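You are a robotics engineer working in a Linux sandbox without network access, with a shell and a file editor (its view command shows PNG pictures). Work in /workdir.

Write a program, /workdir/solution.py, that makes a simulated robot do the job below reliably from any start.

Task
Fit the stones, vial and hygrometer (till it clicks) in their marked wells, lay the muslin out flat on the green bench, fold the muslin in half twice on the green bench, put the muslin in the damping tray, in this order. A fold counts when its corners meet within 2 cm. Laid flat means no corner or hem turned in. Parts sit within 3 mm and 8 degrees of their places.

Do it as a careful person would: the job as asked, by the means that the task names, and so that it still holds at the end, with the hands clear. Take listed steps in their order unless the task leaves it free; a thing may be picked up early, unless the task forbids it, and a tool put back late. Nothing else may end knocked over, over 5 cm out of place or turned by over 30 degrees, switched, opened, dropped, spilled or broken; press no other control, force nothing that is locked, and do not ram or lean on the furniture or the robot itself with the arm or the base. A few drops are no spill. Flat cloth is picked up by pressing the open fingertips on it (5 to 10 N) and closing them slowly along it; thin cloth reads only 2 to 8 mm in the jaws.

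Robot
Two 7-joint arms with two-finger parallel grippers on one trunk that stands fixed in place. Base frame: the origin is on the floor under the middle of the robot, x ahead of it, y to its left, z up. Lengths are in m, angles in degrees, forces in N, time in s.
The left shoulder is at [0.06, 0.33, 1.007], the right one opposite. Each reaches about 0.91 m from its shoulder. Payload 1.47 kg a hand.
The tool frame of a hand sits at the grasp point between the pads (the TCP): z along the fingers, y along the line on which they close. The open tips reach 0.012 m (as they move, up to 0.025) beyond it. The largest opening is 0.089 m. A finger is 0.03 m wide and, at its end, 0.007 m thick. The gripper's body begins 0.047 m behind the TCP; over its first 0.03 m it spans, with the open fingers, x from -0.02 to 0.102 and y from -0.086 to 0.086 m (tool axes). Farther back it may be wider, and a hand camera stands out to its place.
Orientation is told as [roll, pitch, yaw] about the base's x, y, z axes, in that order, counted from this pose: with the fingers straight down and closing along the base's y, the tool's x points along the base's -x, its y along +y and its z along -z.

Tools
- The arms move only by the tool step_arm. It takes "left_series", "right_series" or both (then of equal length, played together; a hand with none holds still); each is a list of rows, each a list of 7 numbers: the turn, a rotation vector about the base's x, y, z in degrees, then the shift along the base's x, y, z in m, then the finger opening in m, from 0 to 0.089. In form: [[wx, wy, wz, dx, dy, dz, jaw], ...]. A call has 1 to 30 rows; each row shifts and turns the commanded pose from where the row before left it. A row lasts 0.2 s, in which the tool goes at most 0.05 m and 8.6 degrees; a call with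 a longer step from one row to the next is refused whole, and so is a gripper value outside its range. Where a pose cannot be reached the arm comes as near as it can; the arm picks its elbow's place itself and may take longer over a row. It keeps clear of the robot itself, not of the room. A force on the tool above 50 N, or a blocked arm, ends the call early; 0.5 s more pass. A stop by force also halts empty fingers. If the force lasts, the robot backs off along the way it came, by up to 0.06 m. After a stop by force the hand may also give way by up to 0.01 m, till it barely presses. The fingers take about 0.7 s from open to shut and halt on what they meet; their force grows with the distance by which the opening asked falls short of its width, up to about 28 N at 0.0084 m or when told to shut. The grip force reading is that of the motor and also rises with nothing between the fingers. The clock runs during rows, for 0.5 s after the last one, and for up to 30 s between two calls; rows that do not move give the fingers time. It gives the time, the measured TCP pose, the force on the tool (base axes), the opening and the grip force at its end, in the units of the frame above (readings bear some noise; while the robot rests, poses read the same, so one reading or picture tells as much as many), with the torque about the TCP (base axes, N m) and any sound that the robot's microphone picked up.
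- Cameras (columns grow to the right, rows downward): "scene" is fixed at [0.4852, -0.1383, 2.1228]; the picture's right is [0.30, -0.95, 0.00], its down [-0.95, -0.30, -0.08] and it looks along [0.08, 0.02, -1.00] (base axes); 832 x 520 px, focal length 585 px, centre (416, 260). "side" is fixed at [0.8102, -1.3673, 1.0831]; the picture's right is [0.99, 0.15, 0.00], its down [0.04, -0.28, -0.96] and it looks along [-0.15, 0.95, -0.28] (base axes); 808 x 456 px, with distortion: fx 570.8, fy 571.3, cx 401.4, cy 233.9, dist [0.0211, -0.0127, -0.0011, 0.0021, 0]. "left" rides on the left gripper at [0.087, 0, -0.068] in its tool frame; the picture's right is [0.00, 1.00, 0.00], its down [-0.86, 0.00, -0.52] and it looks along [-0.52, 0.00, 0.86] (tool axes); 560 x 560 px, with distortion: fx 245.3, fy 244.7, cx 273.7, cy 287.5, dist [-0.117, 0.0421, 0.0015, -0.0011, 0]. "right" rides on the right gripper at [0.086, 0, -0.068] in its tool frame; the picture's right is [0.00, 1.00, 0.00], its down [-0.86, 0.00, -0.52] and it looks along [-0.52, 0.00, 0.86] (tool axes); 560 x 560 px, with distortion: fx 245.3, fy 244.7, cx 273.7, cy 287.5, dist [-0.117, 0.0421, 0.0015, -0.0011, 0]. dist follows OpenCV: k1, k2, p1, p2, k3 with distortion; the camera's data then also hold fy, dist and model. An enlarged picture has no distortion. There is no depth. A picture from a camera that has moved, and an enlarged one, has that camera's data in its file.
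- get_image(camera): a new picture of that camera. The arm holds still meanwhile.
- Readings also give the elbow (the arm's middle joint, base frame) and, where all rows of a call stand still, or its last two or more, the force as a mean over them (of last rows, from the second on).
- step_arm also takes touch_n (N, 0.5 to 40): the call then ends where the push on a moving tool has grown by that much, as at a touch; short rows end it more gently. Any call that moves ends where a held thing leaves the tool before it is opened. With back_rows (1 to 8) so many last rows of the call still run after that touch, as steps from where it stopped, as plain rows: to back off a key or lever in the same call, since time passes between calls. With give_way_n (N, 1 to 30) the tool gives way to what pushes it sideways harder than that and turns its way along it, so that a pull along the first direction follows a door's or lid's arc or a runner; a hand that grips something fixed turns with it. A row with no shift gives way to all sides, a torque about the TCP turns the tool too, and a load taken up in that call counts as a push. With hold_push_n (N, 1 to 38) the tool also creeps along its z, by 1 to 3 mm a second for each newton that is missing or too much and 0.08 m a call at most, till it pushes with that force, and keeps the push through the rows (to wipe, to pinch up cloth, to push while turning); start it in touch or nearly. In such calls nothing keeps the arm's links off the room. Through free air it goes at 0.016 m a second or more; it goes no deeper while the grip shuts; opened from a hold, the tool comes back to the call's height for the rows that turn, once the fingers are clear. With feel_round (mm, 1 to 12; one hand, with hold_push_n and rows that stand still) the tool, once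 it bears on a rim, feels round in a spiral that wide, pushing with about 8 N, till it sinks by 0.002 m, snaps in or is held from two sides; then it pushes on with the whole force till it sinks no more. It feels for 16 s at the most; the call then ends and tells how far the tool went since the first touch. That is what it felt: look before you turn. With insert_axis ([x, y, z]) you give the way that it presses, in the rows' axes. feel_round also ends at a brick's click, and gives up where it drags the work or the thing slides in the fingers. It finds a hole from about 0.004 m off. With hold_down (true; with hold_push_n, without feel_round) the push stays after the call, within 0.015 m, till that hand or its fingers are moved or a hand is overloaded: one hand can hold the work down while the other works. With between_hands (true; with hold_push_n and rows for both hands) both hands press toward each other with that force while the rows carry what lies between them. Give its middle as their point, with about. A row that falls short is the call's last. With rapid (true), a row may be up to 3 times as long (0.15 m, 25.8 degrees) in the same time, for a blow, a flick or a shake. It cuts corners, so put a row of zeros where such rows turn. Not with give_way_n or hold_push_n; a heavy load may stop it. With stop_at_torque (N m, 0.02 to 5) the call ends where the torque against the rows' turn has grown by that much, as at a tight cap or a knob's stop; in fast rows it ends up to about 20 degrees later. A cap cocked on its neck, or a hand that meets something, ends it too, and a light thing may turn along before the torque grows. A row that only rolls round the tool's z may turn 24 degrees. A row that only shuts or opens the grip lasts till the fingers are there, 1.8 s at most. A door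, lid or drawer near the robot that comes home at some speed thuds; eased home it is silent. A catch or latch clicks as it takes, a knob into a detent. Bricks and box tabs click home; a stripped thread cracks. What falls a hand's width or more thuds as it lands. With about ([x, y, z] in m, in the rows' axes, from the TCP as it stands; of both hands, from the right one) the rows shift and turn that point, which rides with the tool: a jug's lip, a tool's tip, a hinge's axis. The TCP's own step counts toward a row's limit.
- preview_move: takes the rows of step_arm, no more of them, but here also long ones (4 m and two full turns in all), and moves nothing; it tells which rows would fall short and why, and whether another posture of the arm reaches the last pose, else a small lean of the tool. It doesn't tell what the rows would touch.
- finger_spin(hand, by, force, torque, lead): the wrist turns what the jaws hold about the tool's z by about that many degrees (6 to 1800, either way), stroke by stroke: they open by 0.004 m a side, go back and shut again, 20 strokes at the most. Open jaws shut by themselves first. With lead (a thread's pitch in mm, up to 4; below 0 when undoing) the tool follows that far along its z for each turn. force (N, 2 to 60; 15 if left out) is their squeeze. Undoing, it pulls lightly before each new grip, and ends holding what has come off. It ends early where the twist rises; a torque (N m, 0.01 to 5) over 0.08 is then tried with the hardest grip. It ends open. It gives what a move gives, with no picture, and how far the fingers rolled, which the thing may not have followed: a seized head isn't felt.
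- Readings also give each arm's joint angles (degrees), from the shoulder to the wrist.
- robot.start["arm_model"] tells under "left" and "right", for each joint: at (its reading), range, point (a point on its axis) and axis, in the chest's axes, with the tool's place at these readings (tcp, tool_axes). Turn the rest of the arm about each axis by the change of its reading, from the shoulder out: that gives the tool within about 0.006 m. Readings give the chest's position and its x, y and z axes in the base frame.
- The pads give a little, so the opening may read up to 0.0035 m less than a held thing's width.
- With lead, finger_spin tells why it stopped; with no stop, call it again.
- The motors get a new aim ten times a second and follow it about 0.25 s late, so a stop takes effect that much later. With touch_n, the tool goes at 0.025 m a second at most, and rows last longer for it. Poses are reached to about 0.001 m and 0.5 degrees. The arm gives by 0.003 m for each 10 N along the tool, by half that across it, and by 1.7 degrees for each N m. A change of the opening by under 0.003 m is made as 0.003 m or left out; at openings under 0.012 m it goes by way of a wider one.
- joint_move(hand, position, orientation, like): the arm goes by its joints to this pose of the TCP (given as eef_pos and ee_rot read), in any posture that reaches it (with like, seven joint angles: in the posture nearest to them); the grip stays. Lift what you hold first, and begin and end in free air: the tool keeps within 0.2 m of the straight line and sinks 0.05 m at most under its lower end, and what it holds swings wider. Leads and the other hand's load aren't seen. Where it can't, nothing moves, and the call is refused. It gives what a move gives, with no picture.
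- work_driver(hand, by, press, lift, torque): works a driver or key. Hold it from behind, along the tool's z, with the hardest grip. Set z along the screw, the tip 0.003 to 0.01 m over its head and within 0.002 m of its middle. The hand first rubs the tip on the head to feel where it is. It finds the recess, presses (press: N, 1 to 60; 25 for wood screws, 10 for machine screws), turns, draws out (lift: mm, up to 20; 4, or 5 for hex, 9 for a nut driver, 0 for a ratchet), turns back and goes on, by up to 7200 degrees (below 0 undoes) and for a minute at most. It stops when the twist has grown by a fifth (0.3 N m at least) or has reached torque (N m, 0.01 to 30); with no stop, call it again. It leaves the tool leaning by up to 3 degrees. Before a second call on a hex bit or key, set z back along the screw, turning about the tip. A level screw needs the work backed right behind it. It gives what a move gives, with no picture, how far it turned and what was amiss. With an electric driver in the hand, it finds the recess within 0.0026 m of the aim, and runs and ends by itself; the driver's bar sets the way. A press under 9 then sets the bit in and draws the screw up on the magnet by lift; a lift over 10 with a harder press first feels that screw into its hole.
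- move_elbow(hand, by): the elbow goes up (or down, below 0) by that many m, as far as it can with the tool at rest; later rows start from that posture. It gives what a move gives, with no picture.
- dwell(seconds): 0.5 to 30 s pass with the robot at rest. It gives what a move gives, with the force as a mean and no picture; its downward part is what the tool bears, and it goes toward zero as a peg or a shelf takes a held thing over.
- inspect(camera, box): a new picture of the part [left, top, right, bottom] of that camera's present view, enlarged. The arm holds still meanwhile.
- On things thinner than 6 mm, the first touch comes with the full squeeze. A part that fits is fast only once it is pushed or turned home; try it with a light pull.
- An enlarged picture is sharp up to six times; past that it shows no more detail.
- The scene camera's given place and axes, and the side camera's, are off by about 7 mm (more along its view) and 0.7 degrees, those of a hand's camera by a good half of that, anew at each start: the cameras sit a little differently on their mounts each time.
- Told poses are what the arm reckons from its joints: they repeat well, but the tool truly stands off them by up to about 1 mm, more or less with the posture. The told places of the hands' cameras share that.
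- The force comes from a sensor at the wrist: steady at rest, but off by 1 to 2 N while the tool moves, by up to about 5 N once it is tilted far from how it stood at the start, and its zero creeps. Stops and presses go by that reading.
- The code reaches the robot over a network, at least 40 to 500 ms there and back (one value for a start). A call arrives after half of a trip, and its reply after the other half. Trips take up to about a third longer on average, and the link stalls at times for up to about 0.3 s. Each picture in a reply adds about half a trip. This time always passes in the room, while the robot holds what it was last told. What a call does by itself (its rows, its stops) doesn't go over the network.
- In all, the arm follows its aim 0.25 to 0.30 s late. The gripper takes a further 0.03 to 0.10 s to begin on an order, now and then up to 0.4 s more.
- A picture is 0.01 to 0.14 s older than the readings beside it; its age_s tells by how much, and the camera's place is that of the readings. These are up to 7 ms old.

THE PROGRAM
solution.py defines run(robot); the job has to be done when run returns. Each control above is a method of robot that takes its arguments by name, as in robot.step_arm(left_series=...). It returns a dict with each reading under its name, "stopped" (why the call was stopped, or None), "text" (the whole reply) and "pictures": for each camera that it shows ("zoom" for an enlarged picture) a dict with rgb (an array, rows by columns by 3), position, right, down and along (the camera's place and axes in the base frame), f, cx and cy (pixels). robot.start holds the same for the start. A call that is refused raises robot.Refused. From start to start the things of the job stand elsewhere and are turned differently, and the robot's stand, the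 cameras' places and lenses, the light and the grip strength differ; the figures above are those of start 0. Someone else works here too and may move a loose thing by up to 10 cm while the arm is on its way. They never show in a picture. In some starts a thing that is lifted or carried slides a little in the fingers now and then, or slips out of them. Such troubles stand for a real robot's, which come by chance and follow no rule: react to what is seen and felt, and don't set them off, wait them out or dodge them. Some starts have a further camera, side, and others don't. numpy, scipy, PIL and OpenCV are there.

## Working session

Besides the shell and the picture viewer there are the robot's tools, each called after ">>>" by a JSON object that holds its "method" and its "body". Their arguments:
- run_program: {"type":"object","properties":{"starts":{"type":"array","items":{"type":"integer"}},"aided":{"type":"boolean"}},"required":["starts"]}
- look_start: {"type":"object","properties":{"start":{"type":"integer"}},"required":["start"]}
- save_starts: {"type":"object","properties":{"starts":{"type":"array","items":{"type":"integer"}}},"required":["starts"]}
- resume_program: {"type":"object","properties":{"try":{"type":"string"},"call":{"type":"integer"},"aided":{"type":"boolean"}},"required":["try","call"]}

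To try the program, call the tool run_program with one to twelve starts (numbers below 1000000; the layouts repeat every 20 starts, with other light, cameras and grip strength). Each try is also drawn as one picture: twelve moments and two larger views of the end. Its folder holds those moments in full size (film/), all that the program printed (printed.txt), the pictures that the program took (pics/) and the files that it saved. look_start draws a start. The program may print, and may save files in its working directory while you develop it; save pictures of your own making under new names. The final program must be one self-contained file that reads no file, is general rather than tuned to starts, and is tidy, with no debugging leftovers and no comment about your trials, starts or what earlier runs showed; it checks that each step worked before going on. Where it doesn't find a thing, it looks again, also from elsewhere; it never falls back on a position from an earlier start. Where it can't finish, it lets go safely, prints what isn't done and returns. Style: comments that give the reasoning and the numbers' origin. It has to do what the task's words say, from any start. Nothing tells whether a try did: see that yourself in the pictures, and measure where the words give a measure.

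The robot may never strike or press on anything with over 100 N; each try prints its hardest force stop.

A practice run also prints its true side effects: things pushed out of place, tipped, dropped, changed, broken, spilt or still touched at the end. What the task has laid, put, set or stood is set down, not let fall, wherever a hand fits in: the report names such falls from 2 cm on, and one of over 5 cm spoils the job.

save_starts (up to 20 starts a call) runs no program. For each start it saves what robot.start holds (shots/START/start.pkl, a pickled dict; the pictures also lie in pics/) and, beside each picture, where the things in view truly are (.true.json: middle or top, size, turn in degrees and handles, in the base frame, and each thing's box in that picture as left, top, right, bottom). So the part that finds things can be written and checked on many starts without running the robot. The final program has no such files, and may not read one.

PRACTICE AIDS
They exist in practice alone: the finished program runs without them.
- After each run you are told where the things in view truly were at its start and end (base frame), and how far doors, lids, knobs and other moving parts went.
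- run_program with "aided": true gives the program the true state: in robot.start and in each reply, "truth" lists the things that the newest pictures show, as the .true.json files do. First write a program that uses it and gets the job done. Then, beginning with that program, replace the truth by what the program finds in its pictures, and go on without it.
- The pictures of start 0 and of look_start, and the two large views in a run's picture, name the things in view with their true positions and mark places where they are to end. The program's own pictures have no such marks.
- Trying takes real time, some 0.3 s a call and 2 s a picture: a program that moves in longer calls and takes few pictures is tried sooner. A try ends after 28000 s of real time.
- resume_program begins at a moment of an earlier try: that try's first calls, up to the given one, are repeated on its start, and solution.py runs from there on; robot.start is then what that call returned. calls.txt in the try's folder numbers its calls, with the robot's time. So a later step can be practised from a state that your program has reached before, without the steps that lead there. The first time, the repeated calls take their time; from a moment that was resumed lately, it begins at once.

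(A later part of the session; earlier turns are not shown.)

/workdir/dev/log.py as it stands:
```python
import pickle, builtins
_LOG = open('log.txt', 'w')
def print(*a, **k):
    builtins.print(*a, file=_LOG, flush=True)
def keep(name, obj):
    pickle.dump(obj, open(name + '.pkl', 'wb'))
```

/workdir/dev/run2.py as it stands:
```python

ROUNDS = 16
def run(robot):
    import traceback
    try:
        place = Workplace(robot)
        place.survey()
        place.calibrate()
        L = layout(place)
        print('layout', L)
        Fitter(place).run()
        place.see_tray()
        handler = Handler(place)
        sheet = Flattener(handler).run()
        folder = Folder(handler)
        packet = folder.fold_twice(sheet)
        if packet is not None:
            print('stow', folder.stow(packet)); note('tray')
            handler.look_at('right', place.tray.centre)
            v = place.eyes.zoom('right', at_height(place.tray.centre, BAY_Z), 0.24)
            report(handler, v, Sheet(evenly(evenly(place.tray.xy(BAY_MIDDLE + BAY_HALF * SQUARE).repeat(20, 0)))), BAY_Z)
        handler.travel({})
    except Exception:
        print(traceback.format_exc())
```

>>> {"method": "run_program", "body": {"starts": [300,301,302,303,304,305,306,307,308,309,310,311], "aided": true}}

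```text
start 300: the program ran to its end; ended at 470 s after 277 calls; force stops 0; side effects: none; picture: runs/022_start300/film.png
truly, at the start (base frame, m): damping tray middle [0.473, -0.455, 0.745], turned -3.0 degrees; clay stone middle [0.413, -0.562, 0.749], turned 177.0 degrees; clay stone middle [0.416, -0.494, 0.749], turned 177.0 degrees; clay stone middle [0.419, -0.427, 0.749], turned 177.0 degrees; water vial middle [0.528, -0.458, 0.774], turned 177.0 degrees; hygrometer middle [0.523, -0.558, 0.748], turned -3.0 degrees; muslin middle [0.637, 0.291, 0.752], its own corners [[0.654, 0.315, 0.734], [0.727, 0.339, 0.746], [0.583, 0.263, 0.768], [0.489, 0.279, 0.734]], 21% lying open; green bench top [0.68, -0.18, 0.73], turned -90.0 degrees; damper top [0.471, -0.498, 0.737], turned -3.0 degrees
truly, at the end (base frame, m): damping tray middle [0.473, -0.455, 0.745], turned -3.0 degrees; clay stone middle [0.471, -0.324, 0.749], turned 177.0 degrees; clay stone middle [0.428, -0.321, 0.749], turned -176.0 degrees; clay stone middle [0.383, -0.32, 0.749], turned 177.0 degrees; water vial middle [0.514, -0.326, 0.774], turned 177.0 degrees; hygrometer middle [0.567, -0.329, 0.748], turned -3.0 degrees; muslin middle [0.494, 0.089, 0.733], its own corners [[0.575, -0.075, 0.731], [0.566, -0.087, 0.731], [0.569, 0.267, 0.731], [0.572, 0.254, 0.731]], 49% lying open; green bench top [0.68, -0.18, 0.73], turned -90.0 degrees; damper top [0.471, -0.498, 0.737], turned -3.0 degrees

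start 301: the program ran to its end; ended at 709 s after 406 calls; force stops 0; side effects: none; picture: runs/022_start301/film.png
truly, at the start (base frame, m): damping tray middle [0.417, -0.452, 0.745], turned -1.0 degrees; clay stone middle [0.361, -0.561, 0.749], turned 179.0 degrees; clay stone middle [0.362, -0.493, 0.749], turned 179.0 degrees; clay stone middle [0.363, -0.425, 0.749], turned 179.0 degrees; water vial middle [0.472, -0.453, 0.774], turned 179.0 degrees; hygrometer middle [0.471, -0.553, 0.748], turned -1.0 degrees; muslin middle [0.603, 0.324, 0.752], its own corners [[0.617, 0.384, 0.731], [0.698, 0.327, 0.743], [0.575, 0.279, 0.753], [0.521, 0.374, 0.731]], 16% lying open; green bench top [0.58, -0.18, 0.73], turned -90.0 degrees; damper top [0.417, -0.495, 0.737], turned -1.0 degrees
truly, at the end (base frame, m): damping tray middle [0.417, -0.452, 0.745], turned -1.0 degrees; clay stone middle [0.411, -0.322, 0.749], turned 179.0 degrees; clay stone middle [0.367, -0.321, 0.749], turned 179.0 degrees; clay stone middle [0.323, -0.32, 0.749], turned 179.0 degrees; water vial middle [0.455, -0.321, 0.774], turned 179.0 degrees; hygrometer middle [0.507, -0.323, 0.748], turned -1.0 degrees; muslin middle [0.602, 0.07, 0.732], its own corners [[0.761, 0.256, 0.731], [0.442, 0.219, 0.731], [0.445, -0.113, 0.736], [0.729, -0.055, 0.731]], 97% lying open; green bench top [0.58, -0.18, 0.73], turned -90.0 degrees; damper top [0.417, -0.495, 0.737], turned -1.0 degrees

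start 302: the program ran to its end; ended at 454 s after 264 calls; force stops 0; side effects: none; picture: runs/022_start302/film.png
truly, at the start (base frame, m): damping tray middle [0.374, -0.443, 0.745], turned -172.0 degrees; clay stone middle [0.414, -0.327, 0.749], turned 8.0 degrees; clay stone middle [0.423, -0.394, 0.749], turned 8.0 degrees; clay stone middle [0.432, -0.461, 0.749], turned 8.0 degrees; water vial middle [0.319, -0.45, 0.774], turned 8.0 degrees; hygrometer middle [0.306, -0.351, 0.748], turned -172.0 degrees; muslin middle [0.534, 0.27, 0.747], its own corners [[0.589, 0.259, 0.731], [0.632, 0.229, 0.74], [0.479, 0.326, 0.746], [0.42, 0.321, 0.731]], 23% lying open; green bench top [0.58, -0.18, 0.73], turned -90.0 degrees; damper top [0.368, -0.4, 0.737], turned -172.0 degrees
truly, at the end (base frame, m): damping tray middle [0.374, -0.443, 0.745], turned -172.0 degrees; clay stone middle [0.399, -0.572, 0.749], turned 8.0 degrees; clay stone middle [0.443, -0.566, 0.749], turned 8.0 degrees; clay stone middle [0.486, -0.56, 0.749], turned 8.0 degrees; water vial middle [0.357, -0.577, 0.774], turned 8.0 degrees; hygrometer middle [0.304, -0.584, 0.748], turned -172.0 degrees; muslin middle [0.468, 0.089, 0.733], its own corners [[0.543, -0.072, 0.733], [0.537, -0.08, 0.731], [0.543, 0.255, 0.731], [0.541, 0.25, 0.74]], 47% lying open; green bench top [0.58, -0.18, 0.73], turned -90.0 degrees; damper top [0.368, -0.4, 0.737], turned -172.0 degrees; filter flannel middle [0.675, -0.653, 0.75], its own corners [[0.663, -0.658, 0.731], [0.598, -0.74, 0.74], [0.628, -0.741, 0.771], [0.797, -0.591, 0.731]], 26% lying open

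start 303: the program ran to its end; ended at 878 s after 440 calls; force stops 0; side effects: none; picture: runs/022_start303/film.png
truly, at the start (base frame, m): damping tray middle [0.384, -0.423, 0.745], turned -22.0 degrees; clay stone middle [0.292, -0.505, 0.749], turned 158.0 degrees; clay stone middle [0.317, -0.442, 0.749], turned 158.0 degrees; clay stone middle [0.342, -0.379, 0.749], turned 158.0 degrees; water vial middle [0.435, -0.443, 0.774], turned 158.0 degrees; hygrometer middle [0.398, -0.536, 0.748], turned -22.0 degrees; muslin middle [0.52, 0.327, 0.753], its own corners [[0.535, 0.359, 0.737], [0.61, 0.338, 0.753], [0.448, 0.284, 0.757], [0.379, 0.327, 0.733]], 15% lying open; green bench top [0.58, -0.18, 0.73], turned -90.0 degrees; damper top [0.368, -0.463, 0.737], turned -22.0 degrees
truly, at the end (base frame, m): damping tray middle [0.384, -0.423, 0.745], turned -22.0 degrees; clay stone middle [0.424, -0.298, 0.749], turned 158.0 degrees; clay stone middle [0.384, -0.282, 0.749], turned 158.0 degrees; clay stone middle [0.342, -0.266, 0.749], turned 158.0 degrees; water vial middle [0.464, -0.314, 0.774], turned 158.0 degrees; hygrometer middle [0.514, -0.334, 0.748], turned -22.0 degrees; muslin middle [0.513, 0.185, 0.738], its own corners [[0.589, 0.113, 0.731], [0.6, 0.276, 0.74], [0.577, 0.099, 0.737], [0.327, 0.105, 0.731]], 49% lying open; green bench top [0.58, -0.18, 0.73], turned -90.0 degrees; damper top [0.368, -0.463, 0.737], turned -22.0 degrees; filter flannel middle [0.675, -0.653, 0.75], its own corners [[0.663, -0.658, 0.731], [0.598, -0.74, 0.74], [0.628, -0.741, 0.771], [0.798, -0.591, 0.731]], 26% lying open

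start 304: the program ran to its end; ended at 659 s after 316 calls; force stops 0; side effects: none; picture: runs/022_start304/film.png
truly, at the start (base frame, m): damping tray middle [0.398, -0.531, 0.745], turned -9.0 degrees; clay stone middle [0.327, -0.631, 0.749], turned 171.0 degrees; clay stone middle [0.338, -0.564, 0.749], turned 171.0 degrees; clay stone middle [0.348, -0.497, 0.749], turned 171.0 degrees; water vial middle [0.453, -0.539, 0.774], turned 171.0 degrees; hygrometer middle [0.438, -0.638, 0.748], turned -9.0 degrees; muslin middle [0.543, 0.252, 0.755], its own corners [[0.557, 0.299, 0.731], [0.63, 0.301, 0.748], [0.492, 0.199, 0.755], [0.406, 0.273, 0.731]], 15% lying open; green bench top [0.63, -0.23, 0.73], turned -90.0 degrees; damper top [0.392, -0.573, 0.737], turned -9.0 degrees; filter flannel middle [0.725, -0.703, 0.75], its own corners [[0.713, -0.708, 0.731], [0.648, -0.79, 0.74], [0.678, -0.791, 0.771], [0.847, -0.641, 0.731]], 26% lying open
truly, at the end (base frame, m): damping tray middle [0.398, -0.531, 0.745], turned -9.0 degrees; clay stone middle [0.41, -0.401, 0.749], turned 171.0 degrees; clay stone middle [0.367, -0.394, 0.749], turned 171.0 degrees; clay stone middle [0.323, -0.387, 0.749], turned 171.0 degrees; water vial middle [0.453, -0.406, 0.774], turned 171.0 degrees; hygrometer middle [0.505, -0.414, 0.748], turned -9.0 degrees; muslin middle [0.473, 0.041, 0.733], its own corners [[0.557, 0.206, 0.733], [0.548, 0.216, 0.731], [0.549, -0.138, 0.731], [0.553, -0.115, 0.731]], 48% lying open; green bench top [0.63, -0.23, 0.73], turned -90.0 degrees; damper top [0.392, -0.573, 0.737], turned -9.0 degrees

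start 305: the program ran to its end; ended at 626 s after 331 calls; force stops 0; side effects: none; picture: runs/022_start305/film.png
truly, at the start (base frame, m): damping tray middle [0.411, -0.387, 0.745], turned -176.0 degrees; clay stone middle [0.459, -0.274, 0.749], turned 4.0 degrees; clay stone middle [0.463, -0.342, 0.749], turned 4.0 degrees; clay stone middle [0.467, -0.41, 0.749], turned 4.0 degrees; water vial middle [0.356, -0.391, 0.774], turned 4.0 degrees; hygrometer middle [0.35, -0.291, 0.748], turned -176.0 degrees; muslin middle [0.573, 0.356, 0.751], its own corners [[0.574, 0.389, 0.734], [0.631, 0.44, 0.75], [0.501, 0.337, 0.741], [0.445, 0.294, 0.732]], 19% lying open; green bench top [0.58, -0.13, 0.73], turned -90.0 degrees; damper top [0.408, -0.344, 0.737], turned -176.0 degrees
truly, at the end (base frame, m): damping tray middle [0.411, -0.387, 0.745], turned -176.0 degrees; clay stone middle [0.427, -0.518, 0.749], turned 4.0 degrees; clay stone middle [0.471, -0.515, 0.749], turned 4.0 degrees; clay stone middle [0.515, -0.512, 0.749], turned 3.0 degrees; water vial middle [0.384, -0.52, 0.774], turned 4.0 degrees; hygrometer middle [0.331, -0.523, 0.748], turned -176.0 degrees; muslin middle [0.474, 0.1, 0.732], its own corners [[0.551, 0.272, 0.733], [0.553, 0.263, 0.731], [0.552, -0.074, 0.731], [0.553, -0.071, 0.731]], 51% lying open; green bench top [0.58, -0.13, 0.73], turned -90.0 degrees; damper top [0.408, -0.344, 0.737], turned -176.0 degrees; filter flannel middle [0.675, -0.603, 0.75], its own corners [[0.663, -0.608, 0.731], [0.598, -0.69, 0.74], [0.628, -0.691, 0.771], [0.797, -0.541, 0.731]], 26% lying open

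start 306: the program ran to its end; ended at 738 s after 436 calls; force stops 0; side effects: none; picture: runs/022_start306/film.png
truly, at the start (base frame, m): damping tray middle [0.469, -0.233, 0.745], turned -89.0 degrees; clay stone middle [0.358, -0.18, 0.749], turned 91.0 degrees; clay stone middle [0.426, -0.178, 0.749], turned 91.0 degrees; clay stone middle [0.493, -0.177, 0.749], turned 91.0 degrees; water vial middle [0.47, -0.288, 0.774], turned 91.0 degrees; hygrometer middle [0.37, -0.29, 0.748], turned -89.0 degrees; muslin middle [0.619, 0.326, 0.752], its own corners [[0.662, 0.345, 0.731], [0.721, 0.341, 0.749], [0.565, 0.32, 0.745], [0.517, 0.315, 0.731]], 18% lying open; green bench top [0.68, -0.08, 0.73], turned -90.0 degrees; damper top [0.426, -0.233, 0.737], turned -89.0 degrees
truly, at the end (base frame, m): damping tray middle [0.469, -0.233, 0.745], turned -89.0 degrees; clay stone middle [0.6, -0.222, 0.749], turned 91.0 degrees; clay stone middle [0.599, -0.177, 0.749], turned 91.0 degrees; clay stone middle [0.598, -0.134, 0.749], turned 91.0 degrees; water vial middle [0.601, -0.264, 0.774], turned 91.0 degrees; hygrometer middle [0.601, -0.318, 0.748], turned -89.0 degrees; muslin middle [0.66, 0.107, 0.739], its own corners [[0.751, -0.016, 0.732], [0.792, 0.186, 0.735], [0.554, 0.13, 0.75], [0.495, 0.001, 0.731]], 46% lying open; green bench top [0.68, -0.08, 0.73], turned -90.0 degrees; damper top [0.426, -0.233, 0.737], turned -89.0 degrees

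start 307: the program ran to its end; ended at 760 s after 407 calls; force stops 0; side effects: none; picture: runs/022_start307/film.png
truly, at the start (base frame, m): damping tray middle [0.39, -0.42, 0.745], turned 163.0 degrees; clay stone middle [0.475, -0.331, 0.749], turned -17.0 degrees; clay stone middle [0.455, -0.396, 0.749], turned -17.0 degrees; clay stone middle [0.435, -0.461, 0.749], turned -17.0 degrees; water vial middle [0.337, -0.404, 0.774], turned -17.0 degrees; hygrometer middle [0.367, -0.308, 0.748], turned 163.0 degrees; muslin middle [0.6, 0.27, 0.755], its own corners [[0.639, 0.279, 0.731], [0.686, 0.296, 0.753], [0.534, 0.265, 0.779], [0.457, 0.288, 0.731]], 16% lying open; green bench top [0.58, -0.18, 0.73], turned -90.0 degrees; damper top [0.403, -0.379, 0.737], turned 163.0 degrees
truly, at the end (base frame, m): damping tray middle [0.39, -0.42, 0.745], turned 163.0 degrees; clay stone middle [0.359, -0.547, 0.749], turned -17.0 degrees; clay stone middle [0.4, -0.561, 0.749], turned -17.0 degrees; clay stone middle [0.443, -0.574, 0.749], turned -17.0 degrees; water vial middle [0.318, -0.535, 0.774], turned -17.0 degrees; hygrometer middle [0.267, -0.519, 0.748], turned 163.0 degrees; muslin middle [0.45, 0.121, 0.733], its own corners [[0.348, 0.251, 0.738], [0.305, -0.064, 0.731], [0.64, -0.013, 0.731], [0.545, 0.255, 0.731]], 84% lying open; green bench top [0.58, -0.18, 0.73], turned -90.0 degrees; damper top [0.403, -0.379, 0.737], turned 163.0 degrees

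start 308: the program ran to its end; ended at 768 s after 394 calls; force stops 0; side effects: none; picture: runs/022_start308/film.png
truly, at the start (base frame, m): damping tray middle [0.374, -0.465, 0.745], turned 19.0 degrees; clay stone middle [0.358, -0.587, 0.749], turned -161.0 degrees; clay stone middle [0.336, -0.523, 0.749], turned -161.0 degrees; clay stone middle [0.313, -0.459, 0.749], turned -161.0 degrees; water vial middle [0.426, -0.447, 0.774], turned -161.0 degrees; hygrometer middle [0.459, -0.541, 0.748], turned 19.0 degrees; muslin middle [0.589, 0.273, 0.752], its own corners [[0.59, 0.324, 0.731], [0.661, 0.332, 0.752], [0.565, 0.206, 0.731], [0.438, 0.266, 0.737]], 18% lying open; green bench top [0.58, -0.18, 0.73], turned -90.0 degrees; damper top [0.388, -0.506, 0.737], turned 19.0 degrees
truly, at the end (base frame, m): damping tray middle [0.374, -0.465, 0.745], turned 19.0 degrees; clay stone middle [0.323, -0.345, 0.749], turned -161.0 degrees; clay stone middle [0.282, -0.359, 0.749], turned -161.0 degrees; clay stone middle [0.241, -0.373, 0.749], turned -154.0 degrees; water vial middle [0.364, -0.331, 0.774], turned -161.0 degrees; hygrometer middle [0.414, -0.312, 0.748], turned 19.0 degrees; muslin middle [0.589, 0.19, 0.744], its own corners [[0.604, 0.068, 0.731], [0.52, 0.115, 0.743], [0.665, 0.123, 0.731], [0.697, 0.228, 0.755]], 25% lying open; green bench top [0.58, -0.18, 0.73], turned -90.0 degrees; damper top [0.388, -0.506, 0.737], turned 19.0 degrees; filter flannel middle [0.675, -0.653, 0.75], its own corners [[0.663, -0.658, 0.731], [0.598, -0.74, 0.74], [0.628, -0.741, 0.771], [0.797, -0.591, 0.731]], 26% lying open

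start 309: the program ran to its end; ended at 481 s after 266 calls; force stops 0; side effects: none; picture: runs/022_start309/film.png
truly, at the start (base frame, m): damping tray middle [0.467, -0.307, 0.745], turned 57.0 degrees; clay stone middle [0.531, -0.412, 0.749], turned -123.0 degrees; clay stone middle [0.473, -0.375, 0.749], turned -123.0 degrees; clay stone middle [0.416, -0.339, 0.749], turned -123.0 degrees; water vial middle [0.497, -0.26, 0.774], turned -123.0 degrees; hygrometer middle [0.581, -0.314, 0.748], turned 57.0 degrees; muslin middle [0.578, 0.359, 0.75], its own corners [[0.61, 0.372, 0.731], [0.69, 0.347, 0.747], [0.519, 0.392, 0.748], [0.473, 0.418, 0.731]], 20% lying open; green bench top [0.63, -0.13, 0.73], turned -90.0 degrees; damper top [0.504, -0.33, 0.737], turned 57.0 degrees
truly, at the end (base frame, m): damping tray middle [0.468, -0.307, 0.745], turned 57.0 degrees; clay stone middle [0.354, -0.242, 0.749], turned -123.0 degrees; clay stone middle [0.329, -0.28, 0.749], turned -123.0 degrees; clay stone middle [0.306, -0.317, 0.749], turned -123.0 degrees; water vial middle [0.376, -0.207, 0.774], turned -123.0 degrees; hygrometer middle [0.405, -0.162, 0.748], turned 57.0 degrees; muslin middle [0.479, 0.152, 0.733], its own corners [[0.571, 0.005, 0.732], [0.558, 0.309, 0.732], [0.554, 0.32, 0.731], [0.562, -0.014, 0.731]], 48% lying open; green bench top [0.63, -0.13, 0.73], turned -90.0 degrees; damper top [0.504, -0.33, 0.737], turned 57.0 degrees; filter flannel middle [0.725, -0.603, 0.75], its own corners [[0.713, -0.608, 0.731], [0.648, -0.69, 0.74], [0.678, -0.691, 0.771], [0.847, -0.541, 0.731]], 26% lying open

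start 310: the program ran to its end; ended at 568 s after 339 calls; force stops 0; side effects: none; picture: runs/022_start310/film.png
truly, at the start (base frame, m): damping tray middle [0.421, -0.522, 0.745], turned 7.0 degrees; clay stone middle [0.379, -0.637, 0.749], turned -173.0 degrees; clay stone middle [0.371, -0.57, 0.749], turned -173.0 degrees; clay stone middle [0.363, -0.502, 0.749], turned -173.0 degrees; water vial middle [0.476, -0.515, 0.774], turned -173.0 degrees; hygrometer middle [0.487, -0.615, 0.748], turned 7.0 degrees; muslin middle [0.532, 0.191, 0.753], its own corners [[0.534, 0.229, 0.732], [0.619, 0.226, 0.74], [0.502, 0.145, 0.765], [0.386, 0.171, 0.733]], 17% lying open; green bench top [0.58, -0.23, 0.73], turned -90.0 degrees; damper top [0.426, -0.564, 0.737], turned 7.0 degrees
truly, at the end (base frame, m): damping tray middle [0.421, -0.522, 0.745], turned 7.0 degrees; clay stone middle [0.398, -0.393, 0.749], turned -173.0 degrees; clay stone middle [0.354, -0.398, 0.749], turned -173.0 degrees; clay stone middle [0.31, -0.402, 0.749], turned -173.0 degrees; water vial middle [0.44, -0.388, 0.774], turned -173.0 degrees; hygrometer middle [0.493, -0.381, 0.748], turned 7.0 degrees; muslin middle [0.473, 0.034, 0.733], its own corners [[0.557, 0.196, 0.731], [0.547, -0.127, 0.738], [0.551, -0.126, 0.737], [0.556, 0.193, 0.733]], 49% lying open; green bench top [0.58, -0.23, 0.73], turned -90.0 degrees; damper top [0.426, -0.564, 0.737], turned 7.0 degrees; filter flannel middle [0.675, -0.703, 0.75], its own corners [[0.663, -0.708, 0.731], [0.598, -0.79, 0.74], [0.628, -0.791, 0.771], [0.797, -0.641, 0.731]], 26% lying open

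start 311: the program ran to its end; ended at 788 s after 386 calls; force stops 0; side effects: none; picture: runs/022_start311/film.png
truly, at the start (base frame, m): damping tray middle [0.342, -0.477, 0.745], turned -172.0 degrees; clay stone middle [0.382, -0.361, 0.749], turned 8.0 degrees; clay stone middle [0.391, -0.428, 0.749], turned 8.0 degrees; clay stone middle [0.4, -0.495, 0.749], turned 8.0 degrees; water vial middle [0.287, -0.484, 0.774], turned 8.0 degrees; hygrometer middle [0.274, -0.385, 0.748], turned -172.0 degrees; muslin middle [0.562, 0.201, 0.75], its own corners [[0.598, 0.223, 0.731], [0.677, 0.185, 0.739], [0.484, 0.231, 0.757], [0.438, 0.257, 0.731]], 22% lying open; green bench top [0.58, -0.23, 0.73], turned -90.0 degrees; damper top [0.336, -0.434, 0.737], turned -172.0 degrees
truly, at the end (base frame, m): damping tray middle [0.342, -0.477, 0.745], turned -172.0 degrees; clay stone middle [0.367, -0.606, 0.749], turned 8.0 degrees; clay stone middle [0.411, -0.601, 0.749], turned 8.0 degrees; clay stone middle [0.454, -0.594, 0.749], turned 8.0 degrees; water vial middle [0.324, -0.612, 0.774], turned 8.0 degrees; hygrometer middle [0.272, -0.619, 0.748], turned -172.0 degrees; muslin middle [0.585, 0.058, 0.733], its own corners [[0.733, -0.122, 0.731], [0.742, 0.185, 0.731], [0.433, 0.231, 0.731], [0.444, -0.085, 0.739]], 85% lying open; green bench top [0.58, -0.23, 0.73], turned -90.0 degrees; damper top [0.336, -0.434, 0.737], turned -172.0 degrees
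```

```bash
cd /workdir; cat > dev/seq.py <<'E'
import sys,re,glob
for f in sorted(glob.glob(sys.argv[1]+'/log.txt')):
    out=[]
    for l in open(f):
        m=re.match(r'LOOK (\d+) (.*?) ?t\d+ a([\d.]+) .*gaps \[(.*?)\] dent (\d+) true (.*)',l)
        if m:
            n,tag,a,g,d,t=m.groups()
            s='%s:%s %s'%(n,tag,a)
            if float(a)>0.9: s+=' g%s d%s'%(g.replace(', ','/'),d)
            if 'fold1' in tag: s+=' T%s'%eval(t or '[]')[:2]
            if 'fold2' in tag or 'tray' in tag: s+=' T%s'%t
            out.append(s)
        m=re.match(r'   widths (\[.*?\])',l)
        if m and (min(eval(m.group(1)))<0.0014 or len(sys.argv)>2): out.append('w'+'/'.join('%.1f'%(w*1e3) for w in eval(m.group(1))))
        if 'LOST' in l: out.append('LOST(%s)'%('short' if 'short' in l else 'left' if 'left the' in l else l.strip()[5:40]))
        elif l.startswith('   STOP'): out.append('STOP(%s)'%('short' if 'short' in l else l.strip()[-90:-50]))
        if re.match(r'\S*(Error|Failed)',l): out.append(l.strip())
        if l.startswith('RETRY'): out.append(l.strip())
    print('==',f.split('start')[1].split('/')[0],' | '.join(out))
E
python dev/seq.py 'runs/022_start*'; python dev/parts.py 'runs/022_start*' | sed -e 's/([^)]*)//g' | cut -c1-200
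```

```text
== 300 1: 0.21 | 2:one 0.36 | 3:rough> 0.66 | 4:hem< 1.00 g5/5/12/0 d4 | 5:ironfl 1.00 g6/5/7/0 d3 | 6:fold1 0.51 T[3, 4] | 7:fold2 0.50 T[13, 15, 329, 341, 342, 354]
== 301 1: 0.16 | 2:one 0.22 | 3: 0.21 | 4:rough> 0.39 | STOP(short) | LOST(short) | 5: 0.36 | 6:rough> 0.43 | 7:rough< 0.53 | 8:rough< 0.57 | 9:hem> 0.60 | 10:hem> 0.62 | 11:one 0.48 | 12:rough< 0.53 | 13:rough< 0.54 | 14:rough> 0.74 | 15:hem< 0.96 g6/27/8/14 d13 | 16:ironfr 0.98 g5/29/6/14 d16 | <run_path>.Failed: the muslin would not lie flat
== 302 1: 0.24 | 2:one 0.38 | 3:rough> 0.72 | 4:hem> 0.70 | 5:hem< 1.01 g5/3/25/2 d3 | 6:ironfl 1.02 g5/3/0/2 d2 | 7:fold1 0.52 T[2, 10] | 8:fold2 0.48 T[10, 10, 322, 327, 330, 335]
== 303 1: 0.16 | 2:one 0.36 | 3:rough< 0.37 | 4:rough> 0.41 | 5:rough> 0.45 | 6:rough< 0.57 | 7:rough< 0.67 | 8:hem> 0.90 | 9:hem< 0.94 g1/15/1/4 d15 | 10:hem> 0.84 | 11:hem< 0.82 | 12:hem< 0.83 | 13:one 0.47 | 14:rough> 0.47 | 15:rough< 0.47 | 16:rough< 0.46 | <run_path>.Failed: the muslin would not lie flat
== 304 1: 0.16 | 2:one 0.30 | 3:rough> 0.39 | 4:rough< 0.43 | 5:rough> 0.59 | 6:hem< 0.97 g12/2/4/0 d15 | 7:hem< 0.97 g4/7/0/2 d7 | 8:hem> 1.01 g2/4/0/3 d3 | 9:fold1 0.52 T[5, 7] | 10:fold2 0.50 T[14, 23, 321, 331, 344, 354]
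== 305 1: 0.20 | 2:one 0.24 | 3:one 0.31 | 4:rough> 0.47 | 5: 0.47 | w0.0/2.2 | 6: 0.47 | STOP(short) | 7:rough> 0.49 | 8:one 0.35 | 9:rough> 0.50 | 10:rough< 0.51 | 11:rough< 0.99 g3/3/4/0 d5 | 12:fold1 0.51 T[4, 11] | 13:fold2 0.50 T[3, 9, 334, 337, 343, 346]
== 306 1: 0.18 | 2:one 0.33 | 3:rough< 0.51 | 4:rough> 0.45 | STOP(short) | 5:rough> 0.73 | 6:hem< 0.88 | 7:hem> 0.91 g9/5/0/17 d8 | STOP(short) | 8:hem> 0.94 g3/7/0/13 d3 | 9:ironnl 0.92 g2/7/0/13 d2 | 10:ironnl 0.92 g2/8/0/10 d3 | STOP(short) | 11:hem> 0.94 g6/6/0/12 d3 | 12:ironnl 0.94 g4/6/0/13 d2 | 13:ironnl 0.93 g3/6/0/12 d2 | 14:hem< 0.82 | 15:one 0.34 | 16:rough< 0.46 | <run_path>.Failed: the muslin would not lie flat
== 307 1: 0.16 | 2:one 0.35 | 3:one 0.37 | 4:rough> 0.37 | 5:rough< 0.36 | 6:rough< 0.45 | 7:rough> 0.92 g13/11/5/7 d10 | 8:hem> 0.93 g11/16/0/11 d10 | 9:ironfr 0.93 g12/8/0/11 d12 | 10:ironnr 0.96 g9/3/0/8 d6 | 11:ironnr 0.97 g7/3/0/8 d6 | 12:ironnl 0.95 g3/3/0/1 d5 | 13:hem< 0.85 | w2.0/0.9 | 14: 0.85 | 15:hem> 0.89 | 16:one 0.67 | <run_path>.Failed: the muslin would not lie flat
== 308 STOP(short) | 1: 0.18 | 2:one 0.25 | 3:one 0.32 | 4:rough< 0.29 | 5:rough> 0.37 | 6:rough< 0.65 | w0.8/2.0 | 7: 0.63 | 8:rough> 0.52 | 9:rough< 0.96 g8/8/7/1 d6 | 10:ironnr 0.97 g2/7/7/2 d5 | 11:hem> 0.98 g3/8/12/1 d3 | 12:ironfl 0.99 g2/8/12/2 d3 | 13:ironfl 1.00 g2/8/13/1 d3 | 14:ironfr 0.99 g2/5/11/1 d3 | 15:hem> 0.97 g13/5/26/10 d15 | STOP(short) | LOST(short) | 16: 0.35 | <run_path>.Failed: the muslin would not lie flat
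== 309 1: 0.20 | w0.8 | 2:one 0.21 | 3:one 0.45 | 4:rough< 0.56 | 5:hem> 0.98 g10/2/0/5 d3 | 6:ironnr 1.00 g2/5/0/3 d3 | 7:fold1 0.51 T[4, 8] | 8:fold2 0.49 T[12, 21, 304, 315, 323, 334]
== 310 1: 0.18 | 2:one 0.28 | 3:rough< 0.28 | 4:rough> 0.66 | 5:hem< 0.99 g13/1/13/0 d7 | 6:ironfl 1.00 g12/1/3/0 d3 | 7:ironnr 1.00 g12/2/3/0 d4 | 8:ironnr 1.00 g12/2/3/0 d3 | 9:hem< 1.00 g15/1/4/0 d3 | 10:ironnr 1.01 g14/1/4/0 d3 | 11:ironnr 1.01 g11/1/4/0 d3 | 12:hem< 0.99 g14/4/11/0 d8 | 13:ironnr 1.01 g7/2/5/0 d3 | 14:fold1 0.52 T[4, 6] | 15:fold2 0.49 T[4, 4, 319, 320, 322, 323]
== 311 1: 0.22 | 2:one 0.35 | 3:rough> 0.59 | 4:rough< 0.62 | 5:hem> 0.94 g7/15/26/30 d10 | 6:ironnl 0.96 g4/13/19/18 d9 | 7:ironfl 0.95 g6/13/23/15 d9 | 8:ironfl 0.95 g7/14/20/14 d8 | 9:ironnl 0.98 g3/13/19/6 d7 | 10:ironfr 0.97 g3/1/25/4 d11 | 11:flip> 0.83 | 12:hem> 0.82 | STOP(ow 1 (left hand): the held thing left th) | w0.0/2.9 | 13: 0.80 | 14:hem< 0.88 | STOP(w 1 (right hand): the held thing left th) | w2.0/0.0 | 15: 0.87 | 16:hem> 0.92 g18/4/5/14 d19 | <run_path>.Failed: the muslin would not lie flat
300 s0.0 T-0.2 s-0.3 T0.0 s0.0 T0.1 v0.4 T0.2 h10.7 h8.7 h9.7 h10.9 h10.4 h11.1 h3.4 T1.7 P18F P25T
301 s0.0 T0.0 s0.0 T0.0 s-0.1 T-0.1 v0.2 T-0.2 h1.3 T1.4 P18F P25T STOP 282.4 the arm fell short raise Failed <run_path>.Failed: the muslin would not lie flat
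302 s-0.2 T0.3 s0.0 T0.4 s-0.2 T0.2 v0.0 T0.2 h0.9 T1.6 P18T
303 s9.8 s-0.1 T-0.1 s-0.1 T-0.1 s8.9 s-0.1 T-0.1 v0.1 T-0.2 h1.3 T1.2 P18T raise Failed <run_path>.Failed: the muslin would not lie flat
304 s0.1 T0.1 s0.0 T0.2 s9.4 s0.2 T0.2 v0.1 T0.0 h1.3 T1.2 P18T
305 s0.2 T-0.2 s-0.1 T-0.1 s-0.3 T-0.3 v-0.2 T-0.3 h1.3 T1.1 P18T STOP 377.4 the arm fell short
306 s9.7 s0.3 T0.2 s9.1 s8.4 s9.8 s8.5 s9.3 s9.1 s9.2 s-0.2 T-0.1 s-0.1 T-0.1 v0.3 T0.3 h1.0 T1.4 P18T STOP 356.3 the arm fell short STOP 469.6 the arm fell short STOP 542.1 the arm fell short raise F
307 s0.0 T0.0 s0.1 T0.0 s9.1 s9.4 s9.8 s9.3 s-0.3 T-0.1 v0.1 T0.1 h1.4 T1.4 P18T raise Failed <run_path>.Failed: the muslin would not lie flat
308 STOP 31.3 the arm fell short s-0.2 T0.0 s0.0 T0.0 s-0.1 T0.0 v-0.1 T-0.1 h9.0 h1.2 T1.3 P18T STOP 725.7 the arm fell short raise Failed <run_path>.Failed: the muslin would not lie flat
309 s9.2 s9.5 s0.2 T-0.2 s-0.3 T-0.1 s-0.1 T0.0 v0.1 T-0.1 h1.2 T1.4 P18T
310 s0.0 T0.0 s0.0 T0.1 s0.0 T-0.2 v0.3 T-0.2 h1.6 T1.3 P18T
311 s-0.1 T0.0 s0.2 T0.3 s0.1 T0.1 v0.1 T0.0 h8.8 h1.4 T1.3 P18T STOP 617.5 stopped in row 1 : the held thing left the tool; the commanded pose  STOP 689.8 stopped in row 1 : the held thing left the t
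```

```bash
cd /workdir; ls; ls src dev; wc -l src/*.py; cat build.sh; cat src/j_fold.py
```

```text
build.sh
dev
pics
runs
shots
solution.py
src
start0
v
dev:
base.py
cam.py
cloth1.py
corn.py
crop.py
log.py
mock.py
mont.py
parts.py
pinches.py
report.py
rows.py
run.py
run2.py
seq.py
stack.py
t1.py
t10.py
t11.py
t12.py
t13.py
t14.py
t15.py
t2.py
t3.py
t4.py
t5.py
t6.py
t7.py
t8.py
t9.py
x1.py
x2.py
x3.py
x4.py
x5.py
x6.py
x7.py
x_cloth.py
x_common.py

src:
a_arms.py
b_eyes.py
c_tray.py
d_parts.py
e_bench.py
f_fit.py
g_sheet.py
h_cloth.py
i_flatten.py
j_fold.py
  238 src/a_arms.py
  181 src/b_eyes.py
  139 src/c_tray.py
   43 src/d_parts.py
   95 src/e_bench.py
  168 src/f_fit.py
   94 src/g_sheet.py
  230 src/h_cloth.py
  170 src/i_flatten.py
  116 src/j_fold.py
 1474 total
#!/bin/sh
cat dev/log.py src/[a-j]_*.py dev/report.py ${1:-dev/run2.py} > solution.py


# ---------------------------------------------------------------- folding the muslin

class Folder:
    """The muslin is pinched on its middle line and lifted, so that both halves hang side by side
    with their corners together, and is then laid down doubled. No corner is touched."""

    def __init__(self, handler):
        self.handler, self.arms, self.place = handler, handler.arms, handler.place

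    def drape(self, pinches, turn, end, ahead, way, over):
        """Lifts the held cloth to the height `over`, turns it and takes it along `ahead` to `end`.
        The way's stations are (distance from the end, height, backward lean of the fingers)."""
        held = {p.hand: self.arms.cmd[p.hand] for p in pinches}
        middle = np.mean([pose.xy for pose in held.values()], 0)
        rotation = toward(np.array([turn, turn + 90]))

        def station(back, z, lean):
            return {hand: Pose([*(end - back * ahead + (pose.xy - middle) @ rotation), z], pose.yaw + turn, -lean * ahead)
                    for hand, pose in held.items()}

        lifted = {hand: pose.but(z=over) for hand, pose in held.items()}
        return (self.handler.carry(pinches, [lifted, station(way[0][0], over, 0), station(*way[0])], step=0.03, turn=6, rest=4)
                and self.handler.carry(pinches, [station(*each) for each in way[1:]], step=0.025))

    def halve(self, pinches, hanging, end, ahead):
        """Lays the hanging halves down, the fold coming to lie at `end`. Their hems meet the bench on
        a slope of 1 in 6, so that they trail and no corner buckles under. At the end the fingers
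        lean back by 25 degrees, for the fold to fall onto its side."""
        handler, touch = self.handler, BENCH_Z + hanging
        droop = 0.01 if len(pinches) == 2 else 0.02         # how much lower the corners may hang
        way = [(0.27 + 6 * droop, touch + droop, 0), (0.15, touch - 0.02, 0),
               (0.035, BENCH_Z + 0.05, 25), (0, BENCH_Z + 0.034, 25)]
        first = pinches[0]
        turn = (wrap(2 * (heading(ahead) - heading(first.way))) / 2)
        if not self.drape(pinches, turn, end, ahead, way, touch + 0.045):
            return False
        for pinch in pinches:
            # The finger that lies on the fold is the one to move.
            pinch.draw, pinch.way = True, pinch.way * np.sign(pinch.way_now(self.arms.cmd[pinch.hand]) @ ahead)
        handler.let_go(pinches)
        handler.expected = end - hanging / 2 * ahead
        return True

    def halved(self, sheet, size):
        """Whether the sheet is the rectangle of this size. Layers that miss each other by 14 mm
        make it 7 mm wider; a layer that is turned under or rumpled makes it smaller or uneven."""
        excess = sheet.size.T - np.sort(size)
        print('   excess', (excess * 1e3).round().tolist())  #DEV
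        return excess.max() < 0.03 and excess.min() > -0.03 and sheet.dent < 0.02

    def fold(self, sheet, hands, layers, end, ahead):
        """Two hands halve the flat sheet at its side hems; one hand halves the strip at its centre.
        Returns the folded sheet, or None."""
        handler = self.handler
        for _ in range(3):
            middles = (sheet.frame + np.roll(sheet.frame, -1, 0)) / 2
            lines = middles[:2] - middles[2:]
            k = np.argmin(abs(lines @ ahead) / length(lines))
            line = unit(lines[k]) * np.sign(cross(lines[k], ahead))
            reach = (length(lines[k]) / 2 - 0.018) * (len(hands) - 1)
            pinches = [Pinch(hand, middles.mean(0) + side * reach * line, left_of(line), 0.045, draw=False)
                       for hand, side in zip(hands, (1, -1))]
            if not handler.arrange(pinches):
                return None
            if handler.pinch(pinches, sheet, layers, half=0.06 if len(hands) == 2 else 0.12):
                return handler.look() if self.halve(pinches, length(lines[1 - k]) / 2, end, ahead) else None
            before, sheet = sheet, handler.look()
            if abs(sheet.size - before.size).max() > 0.01:
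                return None
        return None

    def fold_twice(self, sheet):
        """Returns the muslin folded in four, or None if a fold didn't come out true."""
        handler = self.handler
        extent = np.sort(abs(np.diff(sheet.frame[[0, 1, 2, 3, 0]], axis=0)), 0)[2:].mean(0)
        depth, width = SIDES if extent[1] > extent[0] else SIDES[::-1]
        note('fold1')  #DEV
        strip = self.fold(sheet, HANDS, 1, np.array([handler.near + 0.09, handler.middle]), np.array([-1.0, 0]))
        if strip is None or not self.halved(strip, [depth / 2, width]):
            return None
        note('fold2')  #DEV
        packet = self.fold(strip, ['left'], 2, np.array([0.5, handler.middle - 0.1]), np.array([0, -1.0]))
        return packet if packet is not None and self.halved(packet, SIDES / 2) else None

    def stow(self, packet):
        """Hangs the packet from its last fold, which holds all four layers, and draws it over the
        tray's rim into the bay: the rim strokes the loose corners back, so that none buckles under."""
        handler, place = self.handler, self.place
        place.see_tray()
        for _ in range(3):
            middles = (packet.frame + np.roll(packet.frame, -1, 0)) / 2
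            k = np.argmin(middles[:, 1])
            across = middles[k - 2] - middles[k]
            pinch = Pinch('right', middles[k] + 0.029 * unit(across), across, 0.042)
            if handler.arrange([pinch]) and handler.pinch([pinch], packet, 2):
                break
            packet = handler.look()
        else:
            return False
        # The way runs along the row of wells, so that it passes neither them nor the vial.
        tray = place.tray
        bay = tray.xy(BAY_MIDDLE)
        ahead = tray.frame[0] * np.sign(tray.frame[0] @ toward(-135))
        hanging = length(across) - length(pinch.pleat - middles[k])
        touch, end = BENCH_Z + hanging + tip_length(0), bay + (hanging - length(across) / 2) * ahead
        outside = (end - bay) @ ahead + TRAY_HALF[0] + 0.04
        way = [(outside, touch + 0.022, 0), (outside - 0.05, touch + 0.02, 0), (0.01, BAY_Z + 0.055, 0), (0, BAY_Z + 0.04, 0)]
        pose = self.arms.cmd['right']
        yaw = self.arms.wrist_yaw('right', [end, end - outside * ahead], pose.yaw + heading(-ahead) - heading(across), 360)
        if not self.drape([pinch], yaw - pose.yaw, end, ahead, way, touch + 0.13):
            return False
        pinch.floor = BAY_Z
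        handler.let_go([pinch], smooth=True)
        return True
```

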